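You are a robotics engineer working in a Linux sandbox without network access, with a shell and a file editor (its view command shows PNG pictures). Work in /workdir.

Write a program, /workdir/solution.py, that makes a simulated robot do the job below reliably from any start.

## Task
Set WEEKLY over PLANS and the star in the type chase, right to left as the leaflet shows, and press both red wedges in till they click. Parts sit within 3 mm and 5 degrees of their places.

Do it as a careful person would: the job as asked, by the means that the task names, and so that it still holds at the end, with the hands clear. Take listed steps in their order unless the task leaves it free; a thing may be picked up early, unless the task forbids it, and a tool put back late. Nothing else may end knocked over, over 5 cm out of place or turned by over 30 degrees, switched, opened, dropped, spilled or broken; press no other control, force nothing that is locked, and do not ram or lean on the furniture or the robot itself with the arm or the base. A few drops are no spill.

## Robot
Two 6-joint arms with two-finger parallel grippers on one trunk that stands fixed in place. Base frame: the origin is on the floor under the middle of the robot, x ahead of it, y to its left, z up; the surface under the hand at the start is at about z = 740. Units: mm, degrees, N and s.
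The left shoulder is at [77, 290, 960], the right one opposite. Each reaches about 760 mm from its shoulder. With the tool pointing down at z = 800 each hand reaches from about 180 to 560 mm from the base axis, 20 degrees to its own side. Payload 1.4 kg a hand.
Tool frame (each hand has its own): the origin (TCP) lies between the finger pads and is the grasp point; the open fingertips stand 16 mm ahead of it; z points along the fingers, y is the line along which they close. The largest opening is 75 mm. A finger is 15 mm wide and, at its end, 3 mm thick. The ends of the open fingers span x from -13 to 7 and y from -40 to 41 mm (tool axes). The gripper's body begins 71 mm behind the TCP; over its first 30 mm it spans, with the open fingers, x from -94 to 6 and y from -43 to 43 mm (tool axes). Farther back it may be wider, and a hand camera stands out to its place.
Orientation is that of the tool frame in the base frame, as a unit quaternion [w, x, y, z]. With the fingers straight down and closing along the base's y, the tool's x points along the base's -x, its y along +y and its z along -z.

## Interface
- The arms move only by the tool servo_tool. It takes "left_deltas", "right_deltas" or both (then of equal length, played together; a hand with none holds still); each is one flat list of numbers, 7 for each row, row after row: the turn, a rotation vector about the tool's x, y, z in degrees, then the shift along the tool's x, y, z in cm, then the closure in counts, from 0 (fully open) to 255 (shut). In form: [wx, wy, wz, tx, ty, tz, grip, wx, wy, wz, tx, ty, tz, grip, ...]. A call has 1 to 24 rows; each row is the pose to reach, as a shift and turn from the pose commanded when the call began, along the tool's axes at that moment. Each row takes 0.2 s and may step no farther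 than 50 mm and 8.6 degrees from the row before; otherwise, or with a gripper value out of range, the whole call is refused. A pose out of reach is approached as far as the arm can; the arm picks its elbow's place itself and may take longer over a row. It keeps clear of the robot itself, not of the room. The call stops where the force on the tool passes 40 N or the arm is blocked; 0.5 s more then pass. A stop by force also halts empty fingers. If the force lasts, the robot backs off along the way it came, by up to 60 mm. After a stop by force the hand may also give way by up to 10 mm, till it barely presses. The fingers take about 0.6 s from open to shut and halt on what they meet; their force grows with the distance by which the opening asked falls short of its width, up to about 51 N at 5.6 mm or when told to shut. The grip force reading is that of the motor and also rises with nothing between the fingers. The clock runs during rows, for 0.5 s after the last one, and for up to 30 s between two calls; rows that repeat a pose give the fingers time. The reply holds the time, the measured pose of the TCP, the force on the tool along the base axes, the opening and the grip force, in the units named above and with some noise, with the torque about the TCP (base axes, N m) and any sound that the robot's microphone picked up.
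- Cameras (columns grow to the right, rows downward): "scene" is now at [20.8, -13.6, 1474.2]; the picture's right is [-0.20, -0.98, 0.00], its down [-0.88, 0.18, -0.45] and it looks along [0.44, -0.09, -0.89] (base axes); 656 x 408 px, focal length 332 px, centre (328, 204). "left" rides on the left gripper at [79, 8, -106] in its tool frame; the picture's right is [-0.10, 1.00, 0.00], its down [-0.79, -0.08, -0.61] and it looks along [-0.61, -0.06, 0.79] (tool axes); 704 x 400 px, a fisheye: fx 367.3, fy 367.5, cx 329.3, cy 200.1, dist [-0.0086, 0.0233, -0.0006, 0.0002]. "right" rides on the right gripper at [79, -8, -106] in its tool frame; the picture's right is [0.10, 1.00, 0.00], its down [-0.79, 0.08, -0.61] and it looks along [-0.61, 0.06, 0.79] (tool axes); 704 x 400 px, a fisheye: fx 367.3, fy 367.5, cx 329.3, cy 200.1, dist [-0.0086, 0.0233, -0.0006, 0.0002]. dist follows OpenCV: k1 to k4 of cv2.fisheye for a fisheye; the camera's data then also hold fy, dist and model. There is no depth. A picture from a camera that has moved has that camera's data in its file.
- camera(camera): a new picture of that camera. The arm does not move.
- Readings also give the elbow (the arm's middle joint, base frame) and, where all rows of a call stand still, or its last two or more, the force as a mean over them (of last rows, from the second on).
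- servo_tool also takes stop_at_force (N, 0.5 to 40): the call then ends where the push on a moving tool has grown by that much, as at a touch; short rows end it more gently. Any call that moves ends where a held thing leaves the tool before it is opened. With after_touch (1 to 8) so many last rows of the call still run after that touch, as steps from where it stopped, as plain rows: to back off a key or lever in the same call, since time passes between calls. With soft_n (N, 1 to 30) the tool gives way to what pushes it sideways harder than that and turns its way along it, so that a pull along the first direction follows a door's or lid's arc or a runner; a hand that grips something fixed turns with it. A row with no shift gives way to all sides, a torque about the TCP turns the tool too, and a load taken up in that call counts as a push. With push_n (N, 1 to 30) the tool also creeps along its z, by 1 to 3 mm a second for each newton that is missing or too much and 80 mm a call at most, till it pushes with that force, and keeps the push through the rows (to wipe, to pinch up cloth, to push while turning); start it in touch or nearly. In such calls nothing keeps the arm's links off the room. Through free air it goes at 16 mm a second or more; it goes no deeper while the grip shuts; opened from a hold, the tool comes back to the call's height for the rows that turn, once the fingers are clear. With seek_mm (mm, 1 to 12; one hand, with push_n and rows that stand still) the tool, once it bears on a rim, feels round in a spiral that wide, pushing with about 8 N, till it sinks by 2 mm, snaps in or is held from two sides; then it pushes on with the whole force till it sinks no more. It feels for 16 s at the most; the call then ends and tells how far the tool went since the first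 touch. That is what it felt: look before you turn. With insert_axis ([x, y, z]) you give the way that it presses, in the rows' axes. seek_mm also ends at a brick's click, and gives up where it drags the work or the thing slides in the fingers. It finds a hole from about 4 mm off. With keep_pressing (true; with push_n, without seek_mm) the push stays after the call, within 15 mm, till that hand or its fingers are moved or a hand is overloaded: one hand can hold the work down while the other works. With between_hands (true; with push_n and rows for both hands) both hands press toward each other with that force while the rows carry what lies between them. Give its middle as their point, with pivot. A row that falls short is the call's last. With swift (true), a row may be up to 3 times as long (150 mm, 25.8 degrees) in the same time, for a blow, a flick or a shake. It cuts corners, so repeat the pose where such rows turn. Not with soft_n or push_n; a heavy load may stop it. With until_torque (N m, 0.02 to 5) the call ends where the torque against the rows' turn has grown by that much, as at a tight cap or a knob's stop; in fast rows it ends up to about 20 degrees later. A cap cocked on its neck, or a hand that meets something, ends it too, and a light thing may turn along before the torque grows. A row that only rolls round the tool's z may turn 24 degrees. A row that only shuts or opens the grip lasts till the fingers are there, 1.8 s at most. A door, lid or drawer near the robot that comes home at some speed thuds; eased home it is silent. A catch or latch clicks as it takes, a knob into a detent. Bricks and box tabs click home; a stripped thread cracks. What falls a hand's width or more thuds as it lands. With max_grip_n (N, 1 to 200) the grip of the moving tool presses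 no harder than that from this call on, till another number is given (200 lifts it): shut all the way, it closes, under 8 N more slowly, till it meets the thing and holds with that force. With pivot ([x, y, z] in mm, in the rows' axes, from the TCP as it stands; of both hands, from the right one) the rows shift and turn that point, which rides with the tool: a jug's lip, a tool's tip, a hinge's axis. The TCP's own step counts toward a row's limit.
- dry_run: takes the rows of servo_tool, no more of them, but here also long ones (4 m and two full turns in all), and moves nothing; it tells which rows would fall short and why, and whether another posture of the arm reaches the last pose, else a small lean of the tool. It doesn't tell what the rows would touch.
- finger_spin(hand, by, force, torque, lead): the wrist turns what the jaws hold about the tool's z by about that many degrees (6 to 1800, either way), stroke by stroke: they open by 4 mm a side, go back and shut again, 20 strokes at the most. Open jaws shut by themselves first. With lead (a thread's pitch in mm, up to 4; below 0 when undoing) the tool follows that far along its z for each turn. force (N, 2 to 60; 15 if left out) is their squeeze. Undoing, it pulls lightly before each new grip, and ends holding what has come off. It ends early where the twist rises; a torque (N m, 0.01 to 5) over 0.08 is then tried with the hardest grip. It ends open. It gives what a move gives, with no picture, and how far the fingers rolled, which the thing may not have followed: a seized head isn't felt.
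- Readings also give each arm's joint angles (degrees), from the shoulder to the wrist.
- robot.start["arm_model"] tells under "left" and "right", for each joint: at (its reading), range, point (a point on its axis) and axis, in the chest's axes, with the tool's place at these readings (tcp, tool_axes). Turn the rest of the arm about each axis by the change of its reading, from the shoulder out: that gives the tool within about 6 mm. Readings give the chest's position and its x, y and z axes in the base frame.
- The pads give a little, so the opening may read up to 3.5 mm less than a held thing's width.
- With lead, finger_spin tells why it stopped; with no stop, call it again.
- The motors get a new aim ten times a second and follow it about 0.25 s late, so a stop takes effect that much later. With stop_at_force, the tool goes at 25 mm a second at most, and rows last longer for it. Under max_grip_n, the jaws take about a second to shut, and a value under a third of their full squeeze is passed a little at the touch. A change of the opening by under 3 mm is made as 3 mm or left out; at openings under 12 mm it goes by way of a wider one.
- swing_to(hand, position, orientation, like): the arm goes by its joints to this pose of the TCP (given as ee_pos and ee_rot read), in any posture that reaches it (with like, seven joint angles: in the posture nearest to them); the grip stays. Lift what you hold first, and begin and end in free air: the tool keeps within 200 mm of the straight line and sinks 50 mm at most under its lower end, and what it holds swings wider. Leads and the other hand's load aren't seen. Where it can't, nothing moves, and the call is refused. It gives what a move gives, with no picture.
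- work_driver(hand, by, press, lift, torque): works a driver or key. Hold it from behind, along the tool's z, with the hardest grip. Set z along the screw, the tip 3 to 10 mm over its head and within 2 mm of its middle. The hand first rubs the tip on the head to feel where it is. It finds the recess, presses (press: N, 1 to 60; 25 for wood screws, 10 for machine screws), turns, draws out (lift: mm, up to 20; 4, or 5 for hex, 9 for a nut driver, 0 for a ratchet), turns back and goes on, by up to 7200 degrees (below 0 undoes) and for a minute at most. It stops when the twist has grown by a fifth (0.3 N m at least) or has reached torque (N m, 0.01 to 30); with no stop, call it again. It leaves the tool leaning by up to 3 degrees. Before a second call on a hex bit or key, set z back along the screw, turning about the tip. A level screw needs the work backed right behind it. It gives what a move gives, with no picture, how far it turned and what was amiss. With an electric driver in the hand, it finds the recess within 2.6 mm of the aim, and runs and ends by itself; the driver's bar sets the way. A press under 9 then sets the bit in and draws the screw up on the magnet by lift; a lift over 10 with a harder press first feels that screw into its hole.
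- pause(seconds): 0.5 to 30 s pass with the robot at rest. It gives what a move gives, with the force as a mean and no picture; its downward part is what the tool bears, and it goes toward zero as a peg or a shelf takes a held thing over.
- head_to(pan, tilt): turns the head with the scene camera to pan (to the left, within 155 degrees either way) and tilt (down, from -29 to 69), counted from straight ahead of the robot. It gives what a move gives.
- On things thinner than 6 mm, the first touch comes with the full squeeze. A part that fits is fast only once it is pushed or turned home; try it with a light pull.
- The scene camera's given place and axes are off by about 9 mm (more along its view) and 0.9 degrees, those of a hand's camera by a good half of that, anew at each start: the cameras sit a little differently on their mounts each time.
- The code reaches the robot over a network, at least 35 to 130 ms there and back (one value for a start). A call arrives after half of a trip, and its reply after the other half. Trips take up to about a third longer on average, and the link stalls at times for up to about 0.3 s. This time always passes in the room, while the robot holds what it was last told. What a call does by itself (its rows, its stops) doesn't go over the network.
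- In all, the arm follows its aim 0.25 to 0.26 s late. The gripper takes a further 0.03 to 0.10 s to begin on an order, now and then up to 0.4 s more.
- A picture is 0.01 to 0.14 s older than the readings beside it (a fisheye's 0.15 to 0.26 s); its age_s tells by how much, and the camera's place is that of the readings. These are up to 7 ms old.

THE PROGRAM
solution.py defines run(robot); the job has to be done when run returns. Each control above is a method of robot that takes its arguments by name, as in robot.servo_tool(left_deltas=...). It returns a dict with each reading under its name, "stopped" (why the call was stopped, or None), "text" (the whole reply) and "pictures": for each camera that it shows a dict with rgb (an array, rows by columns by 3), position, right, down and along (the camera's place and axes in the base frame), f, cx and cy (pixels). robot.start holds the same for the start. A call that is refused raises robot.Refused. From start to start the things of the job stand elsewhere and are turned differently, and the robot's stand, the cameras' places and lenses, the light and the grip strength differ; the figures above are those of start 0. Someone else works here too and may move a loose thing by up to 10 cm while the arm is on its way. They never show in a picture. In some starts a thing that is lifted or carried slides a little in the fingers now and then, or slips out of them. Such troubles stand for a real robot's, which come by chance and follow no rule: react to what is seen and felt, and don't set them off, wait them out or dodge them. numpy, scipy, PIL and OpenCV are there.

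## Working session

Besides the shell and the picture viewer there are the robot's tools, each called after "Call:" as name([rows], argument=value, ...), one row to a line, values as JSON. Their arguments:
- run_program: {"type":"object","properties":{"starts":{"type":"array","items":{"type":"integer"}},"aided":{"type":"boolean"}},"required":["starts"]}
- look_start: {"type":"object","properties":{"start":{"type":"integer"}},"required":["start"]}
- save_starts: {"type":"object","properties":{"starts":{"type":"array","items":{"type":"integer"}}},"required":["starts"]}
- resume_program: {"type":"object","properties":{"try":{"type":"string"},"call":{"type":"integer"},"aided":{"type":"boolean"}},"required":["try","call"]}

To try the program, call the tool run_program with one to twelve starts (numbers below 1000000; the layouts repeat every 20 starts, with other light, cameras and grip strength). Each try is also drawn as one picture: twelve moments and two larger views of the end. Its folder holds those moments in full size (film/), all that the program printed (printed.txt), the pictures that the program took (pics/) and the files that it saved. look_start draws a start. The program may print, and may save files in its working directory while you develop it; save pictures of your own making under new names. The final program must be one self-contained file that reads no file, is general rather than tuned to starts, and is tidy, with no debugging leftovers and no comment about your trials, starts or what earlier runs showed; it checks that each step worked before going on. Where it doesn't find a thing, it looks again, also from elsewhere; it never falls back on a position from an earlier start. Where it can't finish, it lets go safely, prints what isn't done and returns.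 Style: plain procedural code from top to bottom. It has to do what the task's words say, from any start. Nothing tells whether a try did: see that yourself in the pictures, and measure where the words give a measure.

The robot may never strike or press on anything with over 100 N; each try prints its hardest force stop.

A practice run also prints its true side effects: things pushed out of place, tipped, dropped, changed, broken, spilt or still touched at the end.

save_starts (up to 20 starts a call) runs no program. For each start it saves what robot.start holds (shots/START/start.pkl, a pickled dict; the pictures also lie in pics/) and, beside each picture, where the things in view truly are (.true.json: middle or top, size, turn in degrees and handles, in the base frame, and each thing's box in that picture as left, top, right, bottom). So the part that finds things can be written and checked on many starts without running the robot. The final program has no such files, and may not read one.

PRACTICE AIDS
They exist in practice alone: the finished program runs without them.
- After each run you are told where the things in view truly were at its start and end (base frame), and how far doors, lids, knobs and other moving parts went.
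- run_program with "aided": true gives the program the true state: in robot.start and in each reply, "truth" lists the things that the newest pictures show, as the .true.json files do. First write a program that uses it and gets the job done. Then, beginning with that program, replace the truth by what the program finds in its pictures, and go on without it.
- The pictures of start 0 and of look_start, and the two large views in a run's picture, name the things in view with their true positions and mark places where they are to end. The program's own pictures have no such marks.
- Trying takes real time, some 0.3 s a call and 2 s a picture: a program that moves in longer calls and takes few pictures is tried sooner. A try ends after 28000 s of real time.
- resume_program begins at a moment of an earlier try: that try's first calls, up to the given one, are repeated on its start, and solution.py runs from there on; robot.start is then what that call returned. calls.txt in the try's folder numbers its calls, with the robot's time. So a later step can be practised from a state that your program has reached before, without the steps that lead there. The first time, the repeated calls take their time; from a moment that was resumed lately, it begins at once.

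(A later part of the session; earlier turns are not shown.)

```bash
cd /workdir; cat src/p4.py src/p5.py src/dbg.py
```

```text
# ---------------------------------------------------------------- the map of the table

def tints(view, rgb):
    """How much warmer and redder than the table the pixels are."""
    return np.subtract(colour_ratios(rgb), np.reshape(colour_ratios(S.arms[view.hand].table), (2, 1, 1)))


def map_table(view):
    """Adds the view's votes to the map: bare table, bare tray or the leaflet's paper."""
    hidden = hidden_by(view, set_parts())
    outline = project(view, place(S.chase, CORNERS * [94, 57, 12] - [0, 0, 10]))
    cv2.fillConvexPoly(hidden, cv2.convexHull(outline.astype(np.int32)), 1)
    soft = SimpleNamespace(lens=view.lens, camera=view.camera, hidden=hidden,
                           rgb=cv2.GaussianBlur(view.rgb, (0, 0), 1.3))
    rgb, seen = flatten(soft, shift(MAP_X.mean(), 0, TABLE + 1), np.ptp(MAP_X) / 2, MAP_Y[-1], 1 / CELL)
    x, y, z = view.camera[:3, 3]
    near = np.ones((3, 3))
    seen = cv2.erode(np.uint8(seen & (np.hypot(MAP_X - x, MAP_Y[:, None] - y) < 1.7 * (z - TABLE))), near) > 0
    (warm, red), light = tints(view, rgb), np.log(rgb.mean(2) + 6)
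    even = seen & (cv2.morphologyEx(light, cv2.MORPH_GRADIENT, near) < .14)
    table = even & (abs(warm) < .09) & (abs(red) < .06)
    if table.sum() > 150:
        light, grey = light - np.median(light[table]), abs(red - .3 * warm) < .09
        S.votes += np.dstack([table & (light > -.45), even & grey & (warm < -.2) & (abs(light + 1) < .5),
                              seen & grey & (warm < -.13) & (light > -.25)])
        find_leaflet()


def mapped(kind):
    return (S.votes.argmax(2) == kind) & S.votes.any(2)


def find_leaflet():
    """Where the leaflet's foot is in each row of the map, and how far the hands may go there."""
    paper = mapped(2) & (MAP_X > S.chase[0, 3] + 50) & (abs(MAP_Y - S.chase[1, 3]) < 330)[:, None]
    paper = cv2.morphologyEx(np.uint8(paper), cv2.MORPH_OPEN, np.ones((7, 2))) > 0
    bare = cv2.morphologyEx(np.uint8(mapped(0)), cv2.MORPH_OPEN, np.ones((3, 3))) > 0
    foot = np.where(paper.any(1), MAP_X[paper.argmax(1)] - CELL, 1e3)
    unseen = np.where(abs(MAP_Y - S.chase[1, 3]) < 280, S.chase[0, 3] + 120, 700)
    back = np.where(paper.any(1), foot, np.maximum(unseen, (bare * MAP_X).max(1)))
    S.paper, S.back = (minimum_filter1d(median_filter(edge, 7), 9) for edge in (foot, back))


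def on_leaflet(point):
    return point[0] > np.interp(point[1], MAP_Y, S.paper)


def floors(point):
    """The heights at which a thing may rest at this point, the likeliest first."""
    x, y, _ = abs(place(inv(S.chase), point))
    top = TABLE + CHASE_HEIGHT
    if x < CHASE_HALF[0] and y < CHASE_HALF[1]:
        return [top - CHANNEL_DEPTH, top] if abs(y - CHANNEL_MIDDLE) < 9 else [top]
    weight = np.outer(np.exp(-((MAP_Y - point[1]) / 17) ** 2), np.exp(-((MAP_X - point[0]) / 17) ** 2))
    return [TRAY, TABLE] if weight[mapped(1)].sum() > weight[mapped(0)].sum() else [TABLE, TRAY]


def free_spots():
    """Level places with room for a part and the fingers, those in the middle first."""
    spots = []
    for kind, z in (0, TABLE), (1, TRAY):
        bare = cv2.morphologyEx(np.uint8(mapped(kind)), cv2.MORPH_CLOSE, np.ones((2, 2)))
        rows, columns = np.nonzero(cv2.distanceTransform(bare, cv2.DIST_L2, 3) * CELL > (30, 24)[kind])
        spots.append(np.c_[MAP_X[columns], MAP_Y[rows], np.full(len(rows), z)])
    spots = np.vstack(spots).astype(float)
    off_chase = norm(np.maximum(abs(place(inv(S.chase), spots)[:, :2]) - CHASE_HALF, 0), axis=1)
    spots = spots[(off_chase > 34) & (spots[:, 0] > 230) & (spots[:, 0] < np.interp(spots[:, 1], MAP_Y, S.back) - 50)]
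    for part in S.parts:
        spots = spots[norm(spots[:, :2] - part.pose[:2, 3], axis=1) > 50]
    spots, chosen = spots[norm((spots[:, :2] - [380, 0]) * [.7, 1], axis=1).argsort()], []
    while len(spots) and len(chosen) < 36:
        chosen.append(spots[0])
        spots = spots[norm(spots - spots[0], axis=1) > 28 + abs(spots[0, 1]) / 6]
    return chosen


# ---------------------------------------------------------------- finding the parts

STAMPS = {name: -drawn(loops, np.eye(4), 15, 1.25)[5:-5, 19 - int(WIDTH[name] * .62):20 + int(WIDTH[name] * .62)]
          for name, loops in OUTLINES.items()}
SIDES_UP = [turn(0, 0), turn(0, 90), turn(0, -90), turn(1, 90), turn(1, -90), turn(0, 180)]
TURNS = [turn(2, yaw) @ side for side in SIDES_UP for yaw in (0, 90, 180, 270)]  # all the ways a box can rest


def well_seen(view, points, margin=19):
    """Whether a part at each of the points would be seen whole, and steeply enough to be read."""
    pixels, sight = project(view, points), view.camera[:3, 3] - points
    column, row = np.clip(np.round(pixels), 0, np.array(view.hidden.shape[::-1]) - 1).astype(int).T
    distance = norm(sight, axis=-1)
    return ((view.room[row, column] * distance / view.lens['f'] > margin) & (sight[..., 2] > .65 * distance)
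            & (distance < 400))


def blobs(view):
    """The places where something has the size and colour of a loose part, and whether it is red."""
    scale, eye = .7, view.camera[:3, 3]
    frame, reach = shift(eye[0], eye[1], TABLE + 17), round(.15 * (eye[2] - TABLE)) * 10
    rgb, seen = flatten(SimpleNamespace(**{**vars(view), 'hidden': hidden_by(view, set_parts())}), frame, reach,
                        reach, scale)
    warm, red = tints(view, cv2.GaussianBlur(rgb, (0, 0), .7))
    disc, found = cv2.getStructuringElement(cv2.MORPH_ELLIPSE, (7, 7)), []
    for is_red, mask, least in (True, red > .6, 6.8), (False, warm > .3, 8), (False, warm > .13, 8):
        mask = cv2.morphologyEx(np.uint8(mask & seen & (is_red | (red < .6))), cv2.MORPH_CLOSE, disc)
        depth = cv2.GaussianBlur(cv2.distanceTransform(mask, cv2.DIST_L2, 3) / scale, (0, 0), 1.5)
        peaks = (depth == cv2.dilate(depth, np.ones((15, 15)))) & (depth > least) & (depth < 21)
        core = np.argwhere(depth > least - 1)
        for peak in sorted(np.argwhere(peaks), key=lambda peak: -depth[tuple(peak)]):
            near = core[norm(core - peak, axis=1) < 19 * scale]
            row, column = np.average(near, 0, depth[tuple(near.T)] - least + 1)
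            point = place(frame, [column / scale - reach, row / scale - reach, 0])
            if all(norm(point - other) > 15 for other, _ in found):
                found.append((point, is_red))
    return found


def read_face(view, centre):
    """Matches the letters' faces with the picture around a point: (match, name, pose of the face), best first."""
    frame = shift(*centre)
    rgb, _ = flatten(view, frame, 40, 40, 1.25)
    patch = np.log(np.maximum(rgb[..., 0] - .6 * rgb[..., 2], 0) + 8)
    found = []
    for yaw in range(0, 360, 10):
        turned = cv2.warpAffine(patch, cv2.getRotationMatrix2D((50, 50), yaw, 1), (101, 101))[18:-18, 18:-18]
        for name, stamp in STAMPS.items():
            match = cv2.matchTemplate(turned, stamp, cv2.TM_CCOEFF_NORMED)
            _, best, _, at = cv2.minMaxLoc(match)
            found.append((best, name, yaw, (np.array(at) - (np.array(match.shape[::-1]) - 1) / 2) / 1.25))
    found.sort(key=lambda f: -f[0])
    chosen = []
    for best, name, yaw, at in found[:40]:
        m = frame @ turn(2, yaw) @ shift(*at, 0)
        if best > found[0][0] - .13 and all(name != other or m[:2, 0] @ o[:2, 0] < .85 for _, other, o in chosen):
            chosen.append((best, name, m))
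    return chosen[:5]


def reach_down(name, m):
    """How far a part that is turned as in m reaches below its middle."""
    return abs(m[2, :3]) @ half_size(name)


def rest_on(view, name, m, floor):
    """The part's pose, moved along the line of sight till the part rests on the floor."""
    sight = view.camera[:3, 3] - m[:3, 3]
    return shift(*sight * (floor + reach_down(name, m) - m[2, 3]) / sight[2]) @ m


def fit_part(view, name, guess, sigma=(.5, .5, 10, 5, 5, 1.5), reaches=(5, 3, 2, 2), covers=(), axes=np.eye(4)):
    """Fits a part; sigma goes by the given axes: three turns, then three shifts."""
    frame = shift(*guess[:3, 3] - axes[:3, 3]) @ axes
    turned, model = inv(frame) @ guess, part_model(name, guess[2, :3])

    def turned_model(_, eye):
        rows = model(view, place(inv(turned), eye))
        return np.c_[place(turned, rows[:, :3]), place(turned, rows[:, 3:6]), rows[:, 6:]]

    found = fit([view], frame, turned_model, sigma, reaches, covers)
    found.name, found.pose, found.score = name, found.pose @ turned, found.share
    found.sure, found.askew, found.distance = False, False, norm(view.camera[:3, 3] - guess[:3, 3])
    return found


def best(fits):
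    return max(fits, key=lambda found: found.score, default=None)


def read_letter(view, point):
    """The upright letter at this point, if there is one."""
    fits, levels = [], floors(point)
    for match, name, face in read_face(view, [point[0], point[1], levels[0] + 23]):
        for floor in levels if match > .6 else []:
            sight = view.camera[:3, 3] - face[:3, 3]
            guess = shift(*sight * (floor - levels[0]) / sight[2]) @ face @ shift(0, 0, -half_size(name)[2])
            fits.append(fit_part(view, name, guess, reaches=(4, 3, 2, 2)))
            fits[-1].score += match - .05 * (floor != levels[0])
    found = best(fits)
    if found and found.score > 1.1 and found.share > .36:
        found.sure = True
        return found


def rough_box(view, name, point, steps=(0,)):
    """The rough pose of a wedge or a blank block at this point, or so many mm beside it."""
    reach = 8 if norm(view.camera[:3, 3] - point) < 260 else 5
    guesses = [rest_on(view, name, shift(*point + [x, y, 0]) @ turn(2, yaw), floors(point)[0])
               for x in steps for y in steps for yaw in range(0, 180 if name == WEDGE else 90, 30)]
    return best(fit_part(view, name, guess, (.5, .5, 20, 8, 8, 1), (reach, 5, 3, 2, 2)) for guess in guesses)


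def take_stock(view):
    """Brings the map and the list of loose parts up to date with a view."""
    map_table(view)
    for point, red in blobs(view):
        if on_leaflet(point) or not well_seen(view, point, 13):
            continue
        part = rough_box(view, WEDGE, point) if red else read_letter(view, point) or rough_box(view, BLANK, point)
        if not well_seen(view, part.pose[:3, 3], 15) or part.name == BLANK and part.share < .36:
            continue
        twins = [old for old in S.parts if apart(old.pose, part.pose) < 16]
        if not any(outranks(old, part) for old in twins):
            S.parts = [old for old in S.parts if not any(old is twin for twin in twins)] + [part]
    S.parts = [part for part in S.parts if not on_leaflet(part.pose[:3, 3])]


def outranks(old, new):
    """Whether an earlier sighting at the same place is the better one."""
    if (old.name == WEDGE) != (new.name == WEDGE):
        return old.name == WEDGE and new.name == BLANK
    if old.sure != new.sure:
        return old.sure and old.distance < 1.3 * new.distance
    if old.name != new.name:
        return old.score - old.distance / 1500 > new.score - new.distance / 1500
    return old.distance < .8 * new.distance


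def forget(part):
    S.parts = [other for other in S.parts if other is not part]


def survey(done, centre=(400, 0), radius=1e3):
    """Looks over the table around a point, from as few places as will do, until done() holds."""
    cells = np.array([(x, y, TABLE + 20.) for x in range(180, 660, 24) for y in range(-552, 553, 24)])
    cells = cells[norm(cells[:, :2] - centre, axis=1) < radius]
    cells = cells[norm(cells[:, :2] - centre, axis=1).argsort()]
    options = []
    for hand, arm in S.arms.items():
        for x, y in itertools.product(range(220, 640, 80), range(-80, 520, 80)):
            target = np.array([x, y * SIDE[hand], TABLE + 20.])
            for roll, distance in ((0, 330), (90, 270), (-90, 270)) if norm(target[:2] - centre) < radius + 60 else ():
                goal = viewpoint(hand, target, distance, roll, 12 * (roll == 0), 22)
                if goal is not None:
                    view = SimpleNamespace(**{**vars(arm.open_view), 'camera': goal @ arm.mount})
                    options.append((hand, goal, well_seen(view, cells, 24)))
    worth = np.linspace(1, .4, len(cells))
    while options and not done():
        worth[cells[:, 0] > np.interp(cells[:, 1], MAP_Y, S.paper) - 10] = 0
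        gains = [worth[covered].sum() * (.5 if S.arms[hand].parked else 1) for hand, _, covered in options]
        if max(gains) < .8:
            break
        hand, goal, _ = options.pop(int(np.argmax(gains)))
        if strain(hand, goal) < 10:
            S.arms[hand].grip = 0
            go(hand, goal)
            view = look(hand)
            take_stock(view)
            worth[well_seen(view, cells)] = 0
            note('survey', hand, goal[:3, 3], max(gains), ' '.join(p.name for p in S.parts))


def ink_match(view, name, m):
    """How well the dark places on a lying block agree with where its letter would be in this pose."""
    half, eye = half_size(name), place(inv(m), view.camera[:3, 3])
    grid = np.array(list(itertools.product(np.linspace(-.7, .7, 7), repeat=2)))

    def red(points):
        return cv2.remap(view.rgb, project(view, place(m, points))[None].astype(np.float32), None, 1)[0, :, 0]

    def side(normal):
        return (normal * .85 + grid @ np.eye(3)[normal == 0]) * half

    sides = [normal for normal in np.vstack([np.eye(3), -np.eye(3)]) if normal[2] < 1 and normal @ unit(eye) > .3]
    bright = np.median(red(side(m[2, :3].round())))
    match = -sum(np.clip(2.5 - 10 * red(side(normal)) / bright, 0, 1).mean() for normal in sides)
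    ink = np.argwhere(drawn(OUTLINES[name], np.eye(4), 15, 1) > .95) - 15
    ink = np.c_[ink[:, ::-1], np.full(len(ink), half[2] - .5)]
    if unit(eye)[2] < .2:  # then only what stands out beyond the wood shows
        wood = cv2.convexHull(project(view, place(m, solid(name))).astype(np.float32))
        ink = ink[[cv2.pointPolygonTest(wood, pixel.tolist(), True) < -1 for pixel in project(view, place(m, ink))]]
    if len(ink):
        match += (np.clip(2.6 - 7 * red(ink) / bright, 0, 1).mean() - .35) * min(1, len(ink) / 12)
    return match


def inspect(part, name):
    """Works out from close by, and from several sides, how a wedge or a block with no face in sight lies."""
    point, poses, scores, sightings = part.pose[:3, 3], [], 0, []
    forget(part)
    for roll in 0, 100, -100:
        goals = {hand: viewpoint(hand, point, 190, roll, -12, 23) for hand in SIDE}
        hands = [hand for hand in SIDE if goals[hand] is not None]
        if not hands:
            continue
        hand = min(hands, key=lambda h: strain(h, goals[h]) + 2 * S.arms[h].parked - SIDE[h] * point[1] / 100)
        S.arms[hand].grip = 0
        go(hand, goals[hand])
        view = look(hand)
        if not poses:
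            near = [p for p, red in blobs(view) if red == (name == WEDGE) and norm((p - point)[:2]) < 22]
            if not near or name != WEDGE and read_letter(view, near[0]):
                take_stock(view)
                return
            box = rough_box(view, WEDGE if name == WEDGE else BLANK, near[0], (-7, 0, 7))
            point, tops = box.pose[:3, 3], TURNS[4 * (name != WEDGE):]
            poses = [rest_on(view, name, level(box.pose, point[2]) @ m, floor) for floor in floors(point) for m in tops]
            scores = np.array([-.04 * (i >= len(tops)) - .03 * (m[2, 2] < -.5) for i, m in enumerate(poses)])
            fits = [fit_part(view, name, m, (.5, .5, 8, 3, 3, 1.5)) for m in poses]
            poses = [found.pose for found in fits]
        else:
            likeliest = poses[scores.argmax()]
            moved = best(fit_part(view, name, shift(x, y, 0) @ likeliest, (.5, .5, 3, 3, 3, 2))
                         for x, y in itertools.product((-7, -3, 0, 3, 7), repeat=2)).pose[:3, 3] - likeliest[:3, 3]
            fits = [fit_part(view, name, shift(*moved) @ m, (.5, .5, 3, 2, 2, 1.5), (4, 3, 2, 2)) for m in poses]
        inks = [0 if name == WEDGE else .6 * ink_match(view, name, found.pose) for found in fits]
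        scores = scores + [found.share for found in fits] + inks
        sightings.append(fits)
        upright = np.array([m[2, 2] > .5 for m in poses])
        note('inspect', name, hand, [(float(round(scores[i], 2)), poses[i][2, :3].round().astype(int).tolist(), int(np.degrees(np.arctan2(*poses[i][1::-1, 2]))), round(float(inks[i]), 2)) for i in np.argsort(-scores)[:4]])
        if name == WEDGE and scores[upright].max() > max(.6, scores[~upright].max() + .12):
            break
    if sightings:
        found = best(fits[scores.argmax()] for fits in sightings)
        found.sure, found.askew = True, scores.max() < .35 * len(sightings)
        S.parts.append(found)


# ---------------------------------------------------------------- planning a move

FINGERTIP = np.array([(x, 0, 16 - back) for back in range(20) for x in (6, -8.5 - .85 * back)])
# Points on the hand: tool x, y, z, and by which share of the opening they move along y.
HAND_POINTS = np.array([(x, side * y, 16 - back, side / 2) for back in (0, 8, 17, 29, 44) for side in (-1, 1)
                        for x in np.linspace(-8.5 - .85 * back, 6, 3 + back // 9) for y in (0, 3 + .17 * back)]
                       + [(x, y, -71, 0) for x in range(-94, 7, 20) for y in range(-43, 44, 17)]
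                       + [(x, y, -88, 0) for x in (64, 84, 104) for y in (-22, 0, 22)])
ABOVE = 38  # from this height a grip or a setting is aimed
DETOUR = 7  # what it costs to put a part down on the way


def obstacles(skip=None):
    """The chase and all the parts but one, as boxes: their inverse poses and half sizes."""
    parts = [(part.name, part.pose) for part in S.parts if part is not skip] + set_parts()
    poses = [m for _, m in parts] + [raised(S.chase, -CHASE_HEIGHT / 2)]
    return inv(poses), np.array([half_size(name) for name, _ in parts] + [(*CHASE_HALF, CHASE_HEIGHT / 2)])


def crowding(m, opening, boxes):
    """How near the hand at pose m comes to the boxes: 0 is clear of them, infinite is in one."""
    points = HAND_POINTS[:, :3] + np.outer(HAND_POINTS[:, 3], [0, opening, 0])
    poses, halves = boxes[0] @ m, boxes[1]
    near = norm(poses[:, :3, 3], axis=1) < 125 + halves[:, 0]
    local = points @ poses[near, :3, :3].transpose(0, 2, 1) + poses[near, None, :3, 3]
    room = (abs(local) - halves[near, None]).max(2).min(initial=9)
    return np.inf if room < -1.5 else max(0, 4 - room) ** 2 / 3


def opening_for(m, size, boxes):
    """The cost of taking a thing of that size at pose m, and how wide to open for it."""
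    return min((crowding(m, size + spare, boxes) + cost, size + spare) for spare, cost in ((13, 0), (8, 1)))


def handling(hand, m, size, boxes):
    cost = strain(hand, m)
    return cost if cost == np.inf else cost + strain(hand, raised(m, ABOVE)) + opening_for(m, size, boxes)[0]


def upright(m):
    return m[2, 2] > .7


def size_between(name, grip):
    return abs(grip[:3, 1]) @ half_size(name) * 2


def level_grips(name, m):
    """The grips from above on a part that rests as in m: (cost, the tool's pose in the part's frame).

    Where a grip is fit for setting the part, the fingers do not stand out toward the letter before it.
    """
    grips = []
    for side in (side for side in TURNS if upright(m @ inv(side))):
        half, ahead = abs(side[:3, :3]) @ half_size(name), round(side[0, 0]) * upright(side)
        for lean, (depth, cost) in itertools.product(range(-30, 31, 6), ((8.5 if name == WEDGE else 10, 0), (6, 4))):
            grip = DOWN @ turn(1, lean)
            tip = place(grip, FINGERTIP)
            z = half[2] - depth - tip[:, 2].min()
            xs = tip[tip[:, 2] + z < half[2] - 1.5 * (name != WEDGE), 0]
            x = -(xs.min() + xs.max()) / 2
            if ahead:
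                x = ahead * min(ahead * x, half[0] - 2.5 - (ahead * xs).max())
            grips.append((cost + abs(lean) / 12, inv(side) @ shift(x, 0, z) @ grip))
    return grips


def tipping_grips(m):
    """The slanting grips by which a part that rests as in m can be turned toward face up."""
    grips = [(abs(abs(lean) - 40) / 4, inv(side) @ DOWN @ turn(1, lean) @ shift(1, 0, -14.5))
             for side in TURNS if upright(m @ inv(side)) for lean in (-45, -40, -35, -30, 30, 35, 40, 45)]
    return [(cost, grip) for cost, grip in grips if abs(grip[2, 1]) < .1 and (m[2, 2] < -.7 or grip[2, 2] < -.3)]


def ways_to_set(name, target, boxes):
    """The cheapest ways to hold a part while it is set at the target: (cost, hand, grip)."""
    ways = [(cost + handling(hand, target @ grip, 24, boxes) + crowding(target @ grip, 24, boxes), hand, grip)
            for cost, grip in level_grips(name, np.eye(4)) if abs(grip[1, 1]) > .9 for hand in SIDE]
    return sorted((way for way in ways if way[0] < 30), key=lambda way: way[0])[:40]


def direct_move(name, m, ways, boxes):
    """The cheapest move that takes a part from pose m right into its place."""
    move = SimpleNamespace(cost=np.inf)
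    for cost, hand, grip in ways if upright(m) else []:
        for held in [m, m @ turn(2, 180)] if name in ('N', WEDGE) else [m]:
            total = cost + handling(hand, held @ grip, 24, boxes) if cost < move.cost else np.inf
            if total < move.cost:
                move = SimpleNamespace(cost=total, hand=hand, grip=grip, pose=held, rest=None)
    return move


def still_to_do(name, m, ways, boxes):
    """What it will cost to get a part into its place once it rests at pose m."""
    if upright(m):
        return min(direct_move(name, m, ways[:14], boxes).cost, 2 * DETOUR + norm(m[:2, 3] - [380, 0]) / 40)
    tipping = [handling(hand, m @ grip, size_between(name, grip), boxes)
               for cost, grip in tipping_grips(m) if cost == 0 for hand in SIDE]
    return min(tipping) + 3 * DETOUR * (1 if m[2, 2] > -.7 else 2)


def letting_go(name, rest, hand, grip, boxes):
    """The cost of bringing a part to its resting pose, and the pose in which it is let go for that.

    Where the hand cannot lean so far, the part is let go on an edge, from which it settles by itself.
    """
    m = rest @ grip
    lean, options = np.degrees(np.arccos(np.clip(-m[2, 2], -1, 1))), [(np.inf, rest)]
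    for tilt in [0] if lean < 36 else [lean - limit for limit in (45, 40, 35, 30) if 0 <= lean - limit < 26]:
        held = shift(*rest[:3, 3]) @ pose([*unit(np.cross(m[:3, 2], [0, 0, -1])) * tilt, 0, 0, 0])
        held = held @ shift(*-rest[:3, 3]) @ rest
        held = raised(held, rest[2, 3] - reach_down(name, rest) - place(held, solid(name))[:, 2].min()) if tilt else rest
        cost = handling(hand, held @ grip, size_between(name, grip), boxes)
        options.append((cost + (tilt / (7 if name == WEDGE else 10)) ** 2, held))
    return min(options, key=lambda option: option[0])


def staged_move(part, ways, boxes, limit):
    """The cheapest move that puts a part down where, and so turned that, it is easier to go on with."""
    name, m = part.name, part.pose
    grips = level_grips(name, m) + ([] if upright(m) else tipping_grips(m))
    picks = [(cost + handling(hand, m @ grip, size_between(name, grip), boxes), hand, grip)
             for cost, grip in grips for hand in SIDE]
    picks = sorted((pick for pick in picks if pick[0] < 40), key=lambda pick: pick[0])
    sides = [side for side in SIDES_UP if side[2, :3] @ m[2, :3] > .7 or -.1 < side[2, 2] - m[2, 2] - .6 < .9]
    rests = [shift(x, y, z + reach_down(name, side)) @ turn(2, yaw) @ side
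             for x, y, z in free_spots() for side in sides for yaw in range(0, 360, 30)]
    move = SimpleNamespace(cost=limit)
    for onward, rest in sorted(((DETOUR + still_to_do(name, rest, ways, boxes) + apart(rest, m) / 400, rest)
                                for rest in rests), key=lambda option: option[0]):
        fitting = [pick for pick in picks if (rest @ pick[2])[2, 2] < -.35 and abs((rest @ pick[2])[2, 1]) < .1]
        for cost, hand, grip in fitting[:24]:
            if onward + cost < move.cost:
                last, held = letting_go(name, rest, hand, grip, boxes)
                if onward + cost + last < move.cost:
                    move = SimpleNamespace(cost=onward + cost + last, hand=hand, grip=grip, pose=m, rest=rest,
                                           let_go=held)
    return move


def plan(parts, target):
    """The best next move toward having one of the parts, which are all alike, at the target; or None."""
    moves = []
    for staged in False, True:
        for part in parts:
            boxes, limit = obstacles(part), min([move.cost for move in moves], default=np.inf)
            ways = ways_to_set(part.name, target, boxes)
            if ways and not staged:
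                moves.append(direct_move(part.name, part.pose, ways, boxes))
            elif ways and limit > ways[0][0] + DETOUR + 1:
                moves.append(staged_move(part, ways, boxes, limit))
            else:
                continue
            moves[-1].part = part
    return min((move for move in moves if hasattr(move, 'hand')), key=lambda move: move.cost, default=None)


import pickle, traceback
np.set_printoptions(precision=1, suppress=True, linewidth=200)
NOTES, PICS, SNAPS = [], [], True
def note(*a):
    NOTES.append('%6.1f #%d p%d ' % (S.reply['time_s'], Logged.calls, len(PICS)) + ' '.join('%.2f' % x if isinstance(x, (float, np.floating)) else str(x) for x in a))
class Logged:
    calls = 0
    def __init__(self, robot): self.r, self.start, self.Refused = robot, robot.start, robot.Refused
    def __getattr__(self, name):
        def f(**kw):
            r = getattr(self.r, name)(**kw); Logged.calls += 1
            odd = [l for l in r['text'].split('\n') if not l.startswith(('left_', 'right_', 'time_s', 'chest', 'head', 'left joints', 'right joints', 'truth'))]
            if name != 'camera' and hasattr(S, 'reply') and (r['stopped'] or odd): note('!!', name, r['stopped'], str(odd)[:200])
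            if 'truth' in r and r['truth']: S.truth = r['truth']
            return r
        return f
_make_view = make_view
def pack(v):
    return dict(lens={k: x for k, x in v.lens.items() if k != 'rgb'}, jpg=cv2.imencode('.png', v.lens['rgb'])[1], camera=v.camera,
        **{k: getattr(v, k) for k in ('hand', 'q', 'tool', 'width', 'extra') if hasattr(v, k)})
def make_view(picture, camera):
    if len(PICS) > 2: PICS[-3] = pack(PICS[-3])
    v = _make_view(picture, camera); PICS.append(v); return v
def dump():
    open('notes.txt', 'w').write('\n'.join(NOTES) + '\n')
    for a in S.arms.values(): a.open_view = SimpleNamespace(**{k: x for k, x in vars(getattr(a, 'open_view', a)).items() if k not in ('rgb', 'light')})
    pickle.dump(dict(views=[v if isinstance(v, dict) else pack(v) for v in PICS], arms={h: vars(a) for h, a in S.arms.items()}), open('views.pkl', 'wb'))

def tname(t):
    n = t['name'].replace('letter ', '').replace(' type block', '').replace('locking ', '')
    return '*' if n == 'star' else n.upper() if len(n) == 1 else n
def tpose(t): return shift(*t['centre']) @ turn(2, t['yaw'])
def truth_of(name, m):
    T = [t for t in getattr(S, 'truth', []) if tname(t) == name]
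    if not T: return ''
    t = min(T, key=lambda t: norm(m[:3, 3] - t['centre']))
    return 'T[%s tilt %s]' % (twist(inv(m) @ tpose(t))[2:], t['tilt'])
def truth_in_chase(name, home):
    C = [t for t in getattr(S, 'truth', []) if tname(t) == 'type chase']
    return truth_of(name, raised(tpose(C[0]), 10) @ home) if C else ''
_run = run
def run(robot):
    try: _run(Logged(robot))
    finally: dump()

def snap(tag):
    st = {k: v for k, v in vars(S).items() if k not in ('robot', 'reply', 'arms')}
    st['arms'] = {}
    if not SNAPS: return
    for h, a in S.arms.items():
        b = SimpleNamespace(**vars(a))
        if hasattr(a, 'open_view'):
            o = a.open_view
            b.open_view = SimpleNamespace(lens={k: x for k, x in o.lens.items() if k != 'rgb'}, hidden=o.hidden, room=o.room.astype(np.float16), camera=o.camera, hand=h)
        st['arms'][h] = b
    import gzip
    pickle.dump(st, gzip.open('snap_%s_%d.pkl.gz' % (tag, Logged.calls), 'wb', 1))
def unsnap(robot, path):
    import gzip
    vars(S).update(pickle.load(gzip.open(path)))
    S.robot = robot
    Logged.calls = int(path.split('_')[-1].split('.')[0])
    take_readings(robot.start)
def resume(pattern):
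    import glob
    global start_up, all_found
    def start_up(robot):
        unsnap(robot, glob.glob('/workdir/runs/' + pattern + '*')[0]); vars(S).setdefault('locked', sum(n == WEDGE for n, _ in S.set.values()))
    all_found = lambda: True
```

```bash
cd /workdir; grep -n "===== S" runs/019_start43/notes.txt | head -3; grep -A14 -m1 "===== S" runs/019_start43/notes.txt | cut -c1-260; echo; grep -B6 -A6 "out of reach" runs/019_start54/notes.txt | cut -c1-260 | head -30; cat dev/sm.py; ls runs/019_start43
```

```text
156: 707.8 #347 p67 ===== S left 7.40 [   0.    -0.4 -177.8  275.4 -174.8  757.6] lean 12.02 None
161: 734.7 #361 p69 ===== S left 7.45 [  -0.3   -0.2 -178.3  275.9 -175.8  756.8] lean 11.78 None
166: 767.6 #376 p71 ===== S left 7.54 [  -0.4   -0.2 -178.   275.8 -176.1  756.7] lean 11.77 None
 707.8 #347 p67 ===== S left 7.40 [   0.    -0.4 -177.8  275.4 -174.8  757.6] lean 12.02 None
 712.2 #349 p68 sight 0.66 [-0.4  0.9  0.2 -1.5  0.9  1.2] T[[ 0.6  0.9 -2.8 -0.8] tilt 0]
 715.5 #352 p68 !! servo_tool None ["left hand out of reach, approached as far as the arm can: row 4 (row 4: the arm would meet the robot's body; short by 6.0 mm and 0.0 degrees)"]
 716.9 #352 p68 down [ 0.4  0.2 -0.3 -1.8 -0.9 -7.4]
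 734.7 #361 p69 survey left [256.9 -58.4 888.9] 14.98 T wedge R M wedge * S
 734.7 #361 p69 ===== S left 7.45 [  -0.3   -0.2 -178.3  275.9 -175.8  756.8] lean 11.78 None
 744.8 #364 p70 sight 0.62 [ 0.2  0.5  0.4 -0.1 -0.1  2.3] T[[ 0.9 -0.1 -2.8 -1.1] tilt 0]
 748.1 #367 p70 !! servo_tool None ["left hand out of reach, approached as far as the arm can: row 4 (row 4: the arm would meet the robot's body; short by 5.0 mm and 0.0 degrees)"]
 749.5 #367 p70 down [ 0.1  0.3  0.2  0.4 -0.3 -3.7]
 767.6 #376 p71 survey left [256.9 -58.4 888.9] 14.98 T wedge R M wedge * S
 767.6 #376 p71 ===== S left 7.54 [  -0.4   -0.2 -178.   275.8 -176.1  756.7] lean 11.77 None
 778.0 #379 p72 sight 0.64 [ 0.1  0.9  0.1 -0.8 -0.4  2.3] T[[ 0.9  0.5 -2.7 -1. ] tilt 0]
 781.3 #382 p72 !! servo_tool None ["left hand out of reach, approached as far as the arm can: row 3 (row 3: the arm would meet the robot's body; short by 7.0 mm and 0.0 degrees)"]
 782.6 #382 p72 down [ 0.1 -0.1 -0.2 -2.4  0.2 -7.5]
 800.9 #391 p73 survey left [256.9 -58.4 888.9] 15.00 T wedge R M wedge * S

 933.9 #495 p85 over [-0.2 -0.1 -0.3 -0.9 -0.1 -0.3]
 935.7 #496 p85 dip [-8.5  0.1  0.2  0.8  0.1  1.9] [0.7, -1.1, 2.3]
 939.1 #497 p85 home [ 0.4 -0.1 -0.1  1.1  2.  -0.8] 2.75 [-2.4, 2.2, 4.9]
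 940.6 #498 p85 press 12 [-0.7 -0.3  0.1 -0.7  2.5  2.7] [-1.9, 0.1, 12.9]
 940.6 #499 p85 !! servo_tool None ['heard: snap']
 942.4 #499 p85 press 17 [-0.5 -0.2  0.1  0.2  2.5  4.9] [0.8, -1.4, 17.0]
 944.0 #501 p85 !! servo_tool None ["left hand out of reach, approached as far as the arm can: row 1 (row 1: the arm can't take that pose from this posture; short by 0.0 mm and 5.0 degrees)"]
 945.8 #501 p85 opened [-0.3 -0.2  0.1 -0.5  1.3  0.7] [0.7, -0.4, -0.1]
 957.2 #508 p86 chase 0.69 192.73 [-0.2 -0.1 -0.6  0.2  0.5  0.2] [0.1 0.1 0.2]
 957.2 #508 p86 RESULT P 0.56 [ 0.2 -0.1  0.  -0.2  0.   0.1] 0.59 [ 1.4 -0.5  0.4 -1.1  2.5  3. ] T[[ 0.  -0.3 -0.2  0.5] tilt 0]
 957.2 #508 p86 RESULT L 0.42 [ 0.3  0.2 -0.1 -0.3  0.2 -0.3] 0.49 [ 2.9  3.4 -0.1 -0.7  0.2 -0.7] T[[ 0.  -1.4 -0.2  0.5] tilt 0]
 957.2 #508 p86 RESULT A 0.52 [-0.1 -0.1  0.  -1.   0.2 -0.1] 0.56 [ 1.  -0.2  0.  -1.2  2.8  3.2] T[[ 0.  -1.4  0.5  0.5] tilt 0]
 957.2 #508 p86 RESULT N 0.45 [-0.   0.1 -0.1 -0.9  0.1  0.2] 0.49 [ 0.5  1.5 -0.7 -1.   1.7  2.2] T[[180.   -0.5  -0.5   0.5] tilt 0]
import sys,re
for d in sys.argv[1:]:
    L=open(d+'/notes.txt').read().split('\n')
    out=[]
    for l in L:
        w=l.split()
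        if len(w)<4: continue
        k=w[3]
        if k=='=====': out.append('\n' if 0 else '| '+w[1]+' '+w[4]+w[5][0].upper()+' c'+w[6].split('.')[0]+('' if l.endswith('None') else ' STAGE'))
        elif k in('blocked','GAVE','wiggled','dropped','crowded','inspect','bad','no','not','put'): out.append(k)
        elif k=='home':
            z=float(re.findall(r'-?\d+\.\d*',l.split('home')[1])[5]); out.append('h%.0f'%z)
        elif k=='!!': out.append('!!'+re.sub(r"servo_tool|None|heard: |[\[\]']",'',' '.join(w[4:])).strip()[:50])
        elif k=='survey': out.append('s')
        elif k=='down':
            v=[float(x) for x in re.findall(r'-?\d+\.\d*',l.split('down')[1])]
            if max(map(abs,v[3:6]))>3: out.append('down%s'%v[3:6])
    print(d,' '.join(out))
calls.txt
film
film.png
notes.txt
pics
printed.txt
snap_A-12_289.pkl.gz
snap_E11_83.pkl.gz
snap_E12_126.pkl.gz
snap_K13_157.pkl.gz
snap_L-11_258.pkl.gz
snap_L14_196.pkl.gz
snap_N-13_325.pkl.gz
snap_P-10_238.pkl.gz
snap_S-14_347.pkl.gz
snap_W10_65.pkl.gz
snap_Y15_217.pkl.gz
solution.py
views.pkl
```

```bash
cd /workdir; grep -A60 -m1 "===== \*" runs/019_start42/notes.txt | cut -c1-220 | grep -v settle; echo; tail -32 runs/019_start42/notes.txt | cut -c1-260
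```

```text
 742.4 #377 p68 ===== * left 1.34 [ -0.1   0.4 -53.1 430.8 333.4 758. ] lean 6.30 None
 755.5 #382 p69 sight 0.80 [-0.3 -1.  -0.4  1.3 -0.5  0.6] T[[-0.5  0.5  0.6 -0.6] tilt 0]
 760.5 #385 p69 down [-0.1 -0.2  0.4 -1.3  0.3 -0.5]
 761.9 #386 p69 grip 23.20 [ 0.   0.   0.5 -1.1 -0.1 -0.3]
 767.1 #389 p70 inhand 0.27 [-0.  -0.1 -0.1 -1.6 -0.   0. ] 0.27 [-0.  -0.1 -0.1 -1.6 -0.   0. ] T[[-0.3 -0.5 -2.  -1.6] tilt 1]
 771.1 #391 p71 chase 0.70 155.59 [ 0.1  0.   0.2 -1.1  0.4  0.6] [0.1 0.1 0.2]
 773.1 #393 p72 chase 0.73 161.50 [ 0.2 -0.1  0.  -0.7  0.4  0.2] [0.1 0.1 0.2]
 773.1 #393 p72 RESULT S 0.70 [ 0.6 -2.1 -0.1 -0.1  0.1 -0.1] 0.75 [ 7.2 -2.7  0.3 -0.   1.4 -1. ] T[[-0.  -1.4 -0.8  0.5] tilt 0]
 777.0 #395 p73 inhand 0.28 [-0.1  0.1 -0.  -0.3  0.1  0.5] 0.28 [-0.1  0.1 -0.  -0.3  0.1  0.5] T[[-0.8  1.5 -3.1 -1.2] tilt 1]
 781.0 #397 p74 chase 0.73 163.81 [-0.1 -0.1 -0.1  0.7 -0.8 -0.2] [0.1 0.1 0.2]
 783.0 #399 p75 chase 0.72 158.59 [ 0.   0.   0.1 -0.5  0.6  0. ] [0.1 0.1 0.2]
 783.0 #399 p75 RESULT S 0.69 [ 0.5 -2.3 -0.1 -0.1  0.1 -0.2] 0.73 [ 7.3 -2.9  0.3 -0.1  1.3 -0.6] T[[-0.  -1.4 -0.8  0.5] tilt 0]
 786.8 #401 p76 inhand 0.26 [ 0.   0.1 -0.  -0.1  0.   0.2] 0.26 [ 0.   0.1 -0.  -0.1  0.   0.2] T[[-0.8  1.1 -2.8 -2. ] tilt 1]
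 790.8 #403 p77 chase 0.75 166.53 [-0.1 -0.   0.   0.  -0.5 -0.1] [0.1 0.1 0.2]
 798.3 #406 p77 put [-0.2 -0.1 -0.2 -0.5  1.6 -4.6]
 803.5 #410 p78 ===== * left 1.17 [ -0.1  -0.1 -48.9 272.9  -1.7 752.1] lean 5.87 None
 806.0 #412 p79 sight 0.80 [-0.2  0.  -0.1 -0.8 -0.4 -0.1] T[[-1.  -0.8 -2.   0. ] tilt 0]
 813.5 #417 p79 down [ 0.1  0.1 -0.1  0.3  0.6 -0.2]
 814.9 #418 p79 grip 23.20 [-0.1  0.2 -0.1  0.6 -0.  -0.1]
 820.3 #421 p80 inhand 0.23 [ 0.  -0.  -0.1 -0.5 -0.1  0.1] 0.23 [ 0.  -0.  -0.1 -0.5 -0.1  0.1] T[[-1.6  0.6 -3.2 -0.5] tilt 1]
 824.2 #423 p81 chase 0.71 161.47 [ 0.   0.   0.   0.4  0.  -0.4] [0.1 0.1 0.2]
 826.3 #425 p82 chase 0.71 157.99 [-0.   0.  -0.1  0.1 -0.7  0.2] [0.1 0.1 0.2]
 826.3 #425 p82 RESULT S 0.70 [ 0.6 -2.3 -0.1 -0.   0.1 -0.2] 0.75 [ 7.6 -2.9  0.4  0.   1.4 -0.7] T[[-0.  -1.4 -0.8  0.5] tilt 0]
 830.1 #427 p83 inhand 0.23 [ 0.  -0.1 -0.1 -0.6 -0.   0.1] 0.23 [ 0.  -0.1 -0.1 -0.6 -0.   0.1] T[[-0.5  0.1 -3.2 -0.9] tilt 1]
 834.1 #429 p84 chase 0.72 160.67 [-0.  -0.   0.1 -0.   0.2 -0.4] [0.1 0.1 0.2]
 836.1 #431 p85 chase 0.69 154.67 [ 0.   0.1 -0.   0.2  0.6  0.4] [0.1 0.1 0.2]
 836.1 #431 p85 RESULT S 0.70 [ 0.6 -2.2  0.  -0.2  0.1 -0.2] 0.77 [ 7.2 -2.6  0.4 -0.1  1.6 -2.1] T[[-0.  -1.4 -0.8  0.5] tilt 0]
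 840.0 #433 p86 inhand 0.21 [ 0.  -0.2 -0.1 -0.7  0.   0.2] 0.21 [ 0.  -0.2 -0.1 -0.7  0.   0.2] T[[-0.6 -0.5 -2.9 -1.2] tilt 0]
 844.0 #435 p87 chase 0.71 156.07 [ 0.   0.1  0.  -0.2 -0.7  0.1] [0.1 0.1 0.2]
 851.3 #438 p87 put [ 0.1 -0.1 -0.1  0.1 -0.6 -3.9]
 856.3 #442 p88 ===== * left 1.17 [ -0.1  -0.1 -49.7 261.9 -33.2 752.3] lean 5.85 None
 859.0 #444 p89 sight 0.79 [-0.3  0.1 -0.1 -1.5 -0.9 -0.3] T[[-1.3 -1.2 -1.9 -0.1] tilt 0]
 863.0 #446 p89 down [-0.1 -0.3 -0.2 -0.3  0.3 -0.2]
 864.4 #447 p89 grip 23.20 [-0.2 -0.2 -0.  -0.4  0.6 -0.2]
 869.8 #450 p90 inhand 0.23 [ 0.  -0.4 -0.1 -0.1 -0.   0.2] 0.23 [ 0.  -0.4 -0.1 -0.1 -0.   0.2] T[[-0.6  1.9 -3.4 -1. ] tilt 0]
 873.8 #452 p91 chase 0.71 157.28 [-0.   0.   0.1 -0.1 -0.2 -0.1] [0.1 0.1 0.2]
 875.8 #454 p92 chase 0.73 164.18 [ 0.  -0.  -0.  -0.4  1.   0.7] [0.1 0.1 0.2]
 875.8 #454 p92 RESULT S 0.68 [ 0.7 -2.3 -0.2 -0.2  0.1 -0.2] 0.74 [ 7.6 -3.   0.3 -0.1  1.5 -1.1] T[[-0.  -1.4 -0.8  0.5] tilt 0]
 879.7 #456 p93 inhand 0.24 [ 0.  -0.4 -0.1 -0.1 -0.   0.2] 0.24 [ 0.  -0.4 -0.1 -0.1 -0.   0.2] T[[-0.7  0.3 -3.6 -1.5] tilt 1]
 883.7 #458 p94 chase 0.72 160.41 [-0.1  0.  -0.   0.3 -0.7 -0.7] [0.1 0.1 0.2]
 885.6 #460 p95 chase 0.68 152.57 [-0.   0.  -0.   0.6  0.7  0.3] [0.1 0.1 0.2]
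 885.6 #460 p95 RESULT S 0.70 [ 0.7 -2.4 -0.1 -0.1  0.1 -0.2] 0.76 [ 7.4 -3.1  0.2 -0.1  1.3 -0.7] T[[-0.  -1.4 -0.8  0.5] tilt 0]
 889.5 #462 p96 inhand 0.26 [ 0.  -0.7 -0.1 -0.2  0.   0.3] 0.26 [ 0.  -0.7 -0.1 -0.2  0.   0.3] T[[-0.7  0.8 -2.7 -1.6] tilt 0]
 893.5 #464 p97 chase 0.71 157.82 [-0.  -0.1  0.  -0.9 -1.2 -0.3] [0.1 0.1 0.2]
 900.6 #467 p97 put [-0.  -0.2 -0.1 -0.6  0.3 -4.3]
 905.8 #471 p98 ===== * left 1.17 [ -0.1  -0.1 -49.3 261.7 -32.2 752.2] lean 5.91 None
 908.5 #473 p99 sight 0.81 [-0.4 -0.3 -0.1 -0.7 -0.7  0. ] T[[-0.6 -1.9 -2.  -0.3] tilt 0]
 913.7 #476 p99 down [-0.4 -0.1 -0.1 -0.3  1.2 -0.9]
 915.2 #477 p99 grip 23.20 [-0.6 -0.3 -0.1 -1.1  0.7 -0.8]
 920.6 #480 p100 inhand 0.24 [-0.  -0.4 -0.   0.3 -0.   0.5] 0.24 [-0.  -0.4 -0.   0.3 -0.   0.5] T[[-0.7  2.6 -2.9 -0.5] tilt 1]
 924.7 #482 p101 chase 0.73 165.06 [ 0.  -0.  -0.   0.3 -0.3 -0.2] [0.1 0.1 0.2]
 926.7 #484 p102 chase 0.72 163.83 [ 0.1  0.   0.1 -0.3  1.8  0.9] [0.1 0.1 0.2]
 926.7 #484 p102 RESULT S 0.68 [ 0.8 -2.5 -0.1 -0.1  0.1 -0.2] 0.74 [ 7.8 -3.1  0.5 -0.   1.5 -1.1] T[[-0.  -1.4 -0.8  0.5] tilt 0]
 930.6 #486 p103 inhand 0.20 [-0.  -0.4 -0.   0.2  0.   0.7] 0.20 [-0.  -0.4 -0.   0.2  0.   0.7] T[[-0.9  1.6 -2.3 -1.4] tilt 1]
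 934.7 #488 p104 chase 0.73 161.23 [ 0.  -0.  -0.1  0.3 -0.9 -0.8] [0.1 0.1 0.2]
 936.7 #490 p105 chase 0.69 155.71 [-0.   0.1 -0.1  0.5  0.2  0.4] [0.1 0.1 0.2]
 936.7 #490 p105 RESULT S 0.69 [ 0.6 -2.3 -0.1 -0.1  0.1 -0.2] 0.77 [ 7.2 -2.9  0.2 -0.   1.5 -1.4] T[[-0.  -1.4 -0.8  0.5] tilt 0]
 940.6 #492 p106 inhand 0.22 [-0.  -0.2 -0.   0.3 -0.   0.7] 0.22 [-0.  -0.2 -0.   0.3 -0.   0.7] T[[-0.6  1.2 -3.  -1.7] tilt 1]
 944.5 #494 p107 chase 0.73 162.79 [ 0.  -0.   0.1 -0.8 -0.3 -0.3] [0.1 0.1 0.2]
 951.9 #497 p107 put [ 0.1 -0.2  0.  -0.   0.  -4.8]

1084.6 #564 p120 grip 23.20 [-0.2 -0.   0.  -0.3  0.6 -0.6]
1089.4 #567 p121 inhand 0.52 [-0.  -0.1 -0.  -0.8  0.8 -0. ] 0.52 [-0.  -0.1 -0.  -0.8  0.8 -0. ] T[[179.6  -2.4  -2.6  -1.5] tilt 0]
1089.4 #567 p121 chase 0.67 68.67 [ 0.  -0.  -0.3  0.7  0.3 -0.5] [0.2 0.2 0.3]
1096.9 #572 p121 over [ 0.5  0.5 -0.2 -0.1  0.2  2.1]
1098.7 #573 p121 dip [ 9.5 -0.3  0.   1.7  2.   8.3] [-1.8, -2.6, 6.0]
1102.1 #574 p121 home [-0.1 -0.2  0.1  0.5 -2.4  1. ] 7.29 [-4.3, -3.4, 5.0]
1103.8 #575 p121 press 12 [-0.1  0.2  0.   0.   2.   0.2] [-1.3, -1.1, 12.0]
1103.8 #576 p121 !! servo_tool None ['heard: snap']
1105.3 #576 p121 press 17 [-0.2  0.2 -0.  -0.1  1.3  1.8] [-0.3, 2.2, 17.8]
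1107.0 #578 p121 !! servo_tool stopped in row 1 (right hand): the force on the tool passed its limit at 40 N (the readings are from after the stop); the commanded pose is now the measured one ['stops so far: 1, the hardest at 40 N', 'stopped in row 1 (right ha
1107.9 #578 p121 opened [-0.3  0.3 -0.2  0.1  1.4  3.9] [-1.1, 0.2, 1.2]
1107.9 #579 p121 !! servo_tool None ['stops so far: 1, the hardest at 40 N']
1110.1 #580 p121 !! servo_tool None ['stops so far: 1, the hardest at 40 N']
1112.5 #581 p121 !! swing_to None ['stops so far: 1, the hardest at 40 N']
1113.3 #582 p121 !! servo_tool None ['stops so far: 1, the hardest at 40 N']
1115.1 #583 p122 chase 0.75 138.97 [ 0.  -0.3  0.3 -0.6 -0.1 -0.1] [0.2 0.1 0.3]
1115.1 #583 p122 RESULT W 0.67 [ 0.7  0.3  0.1 -0.2  0.3 -0.1] 0.72 [ 2.2  1.7  0.3 -0.5  0.8 -0.9] T[[-0.  -0.5 -1.   0.5] tilt 0]
1115.1 #583 p122 RESULT E 0.67 [ 1.4  0.2 -0.3  0.   0.5  0.3] 0.73 [ 2.5  2.  -0.2 -0.2  0.4  1.1] T[[-0.   0.2 -0.1  0.5] tilt 0]
1115.1 #583 p122 RESULT E 0.64 [ 1.  -0.  -0.1  0.4  0.2  0.2] 0.69 [ 2.9  1.9  0.4 -0.1  0.6 -0. ] T[[-0.  -0.3  0.   0.5] tilt 0]
1115.1 #583 p122 RESULT K 0.60 [ 0.9  0.2 -0.1  0.3  0.6  0.1] 0.64 [ 1.8  1.7 -0.2 -0.   0.7  0. ] T[[-0.   0.5  0.1  0.5] tilt 0]
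1115.1 #583 p122 RESULT L 0.60 [ 0.3  0.4 -0.2 -0.  -0.1  0. ] 0.70 [ 3.1  3.4 -0.4 -0.5  0.4  0.2] T[[-0.  -0.6 -0.2  0.5] tilt 0]
1115.1 #583 p122 RESULT Y 0.64 [ 0.2 -0.3 -0.  -0.2  0.3  0.1] 0.69 [ 2.2 -0.9 -1.  -0.5  0.8 -0.6] T[[-0.  -0.1  0.3  0.5] tilt 0]
1115.1 #583 p122 RESULT P 0.59 [-0.2 -0.  -0.2 -6.8  0.3  0.1] 0.98 [ 0.3 -0.1 -0.  -6.8 -1.1 -0.1] T[[-0.  -1.2 -0.7  0.5] tilt 0]
1115.1 #583 p122 RESULT L 0.68 [ 0.6 -0.1  0.2 -0.4  0.5  0.1] 0.72 [ 1.2 -1.9  0.1  0.2  0.5  2. ] T[[-0.  -1.6 -0.3  0.5] tilt 0]
1115.1 #583 p122 RESULT A 0.77 [ 0.3  0.  -0.1 -0.9  0.1  0.2] 0.77 [-0.5  0.5  0.1 -0.8 -0.1  1.1] T[[-0.  -1.2 -0.2  0.5] tilt 0]
1115.1 #583 p122 RESULT N 0.74 [ 0.4  0.  -0.1 -0.6  0.5  0.3] 0.77 [-0.4 -0.  -0.1 -0.1  0.3  1.7] T[[-0.  -1.1  0.8  0.5] tilt 0]
1115.1 #583 p122 RESULT S 0.77 [ 0.1 -0.1 -0.1 -0.3 -0.  -0. ] 0.77 [-0.  -1.3 -0.4 -0.1 -0.  -0.1] T[[-0.  -0.5 -0.4  0.5] tilt 0]
1115.1 #583 p122 RESULT * 0.92 [ 0.2 -0.3  0.1 -0.3  0.5 -0.1] 0.92 [ 0.3 -0.9  0.2 -0.4  0.6 -0.3] T[[-0.  -0.8  0.8  0.5] tilt 0]
1115.1 #583 p122 RESULT wedge 0.52 [-0.  -0.  -0.1 -0.2  0.1  0.1] 0.51 [ 0.4  0.3 -0.8 -0.4  0.2 -0.2] T[[-0.  -0.6 -0.   0.5] tilt 0]
1115.1 #583 p122 RESULT wedge 0.89 [ 0.2  0.  -0.1 -0.3  0.1 -0. ] 0.90 [ 0.1  0.2  0.  -0.5  0.2 -0.3] T[[180.   -1.    0.8   0.5] tilt 0]
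1115.1 #584 p122 !! servo_tool None ['stops so far: 1, the hardest at 40 N']
1119.2 #585 p122 !! servo_tool None ['stops so far: 1, the hardest at 40 N']
```

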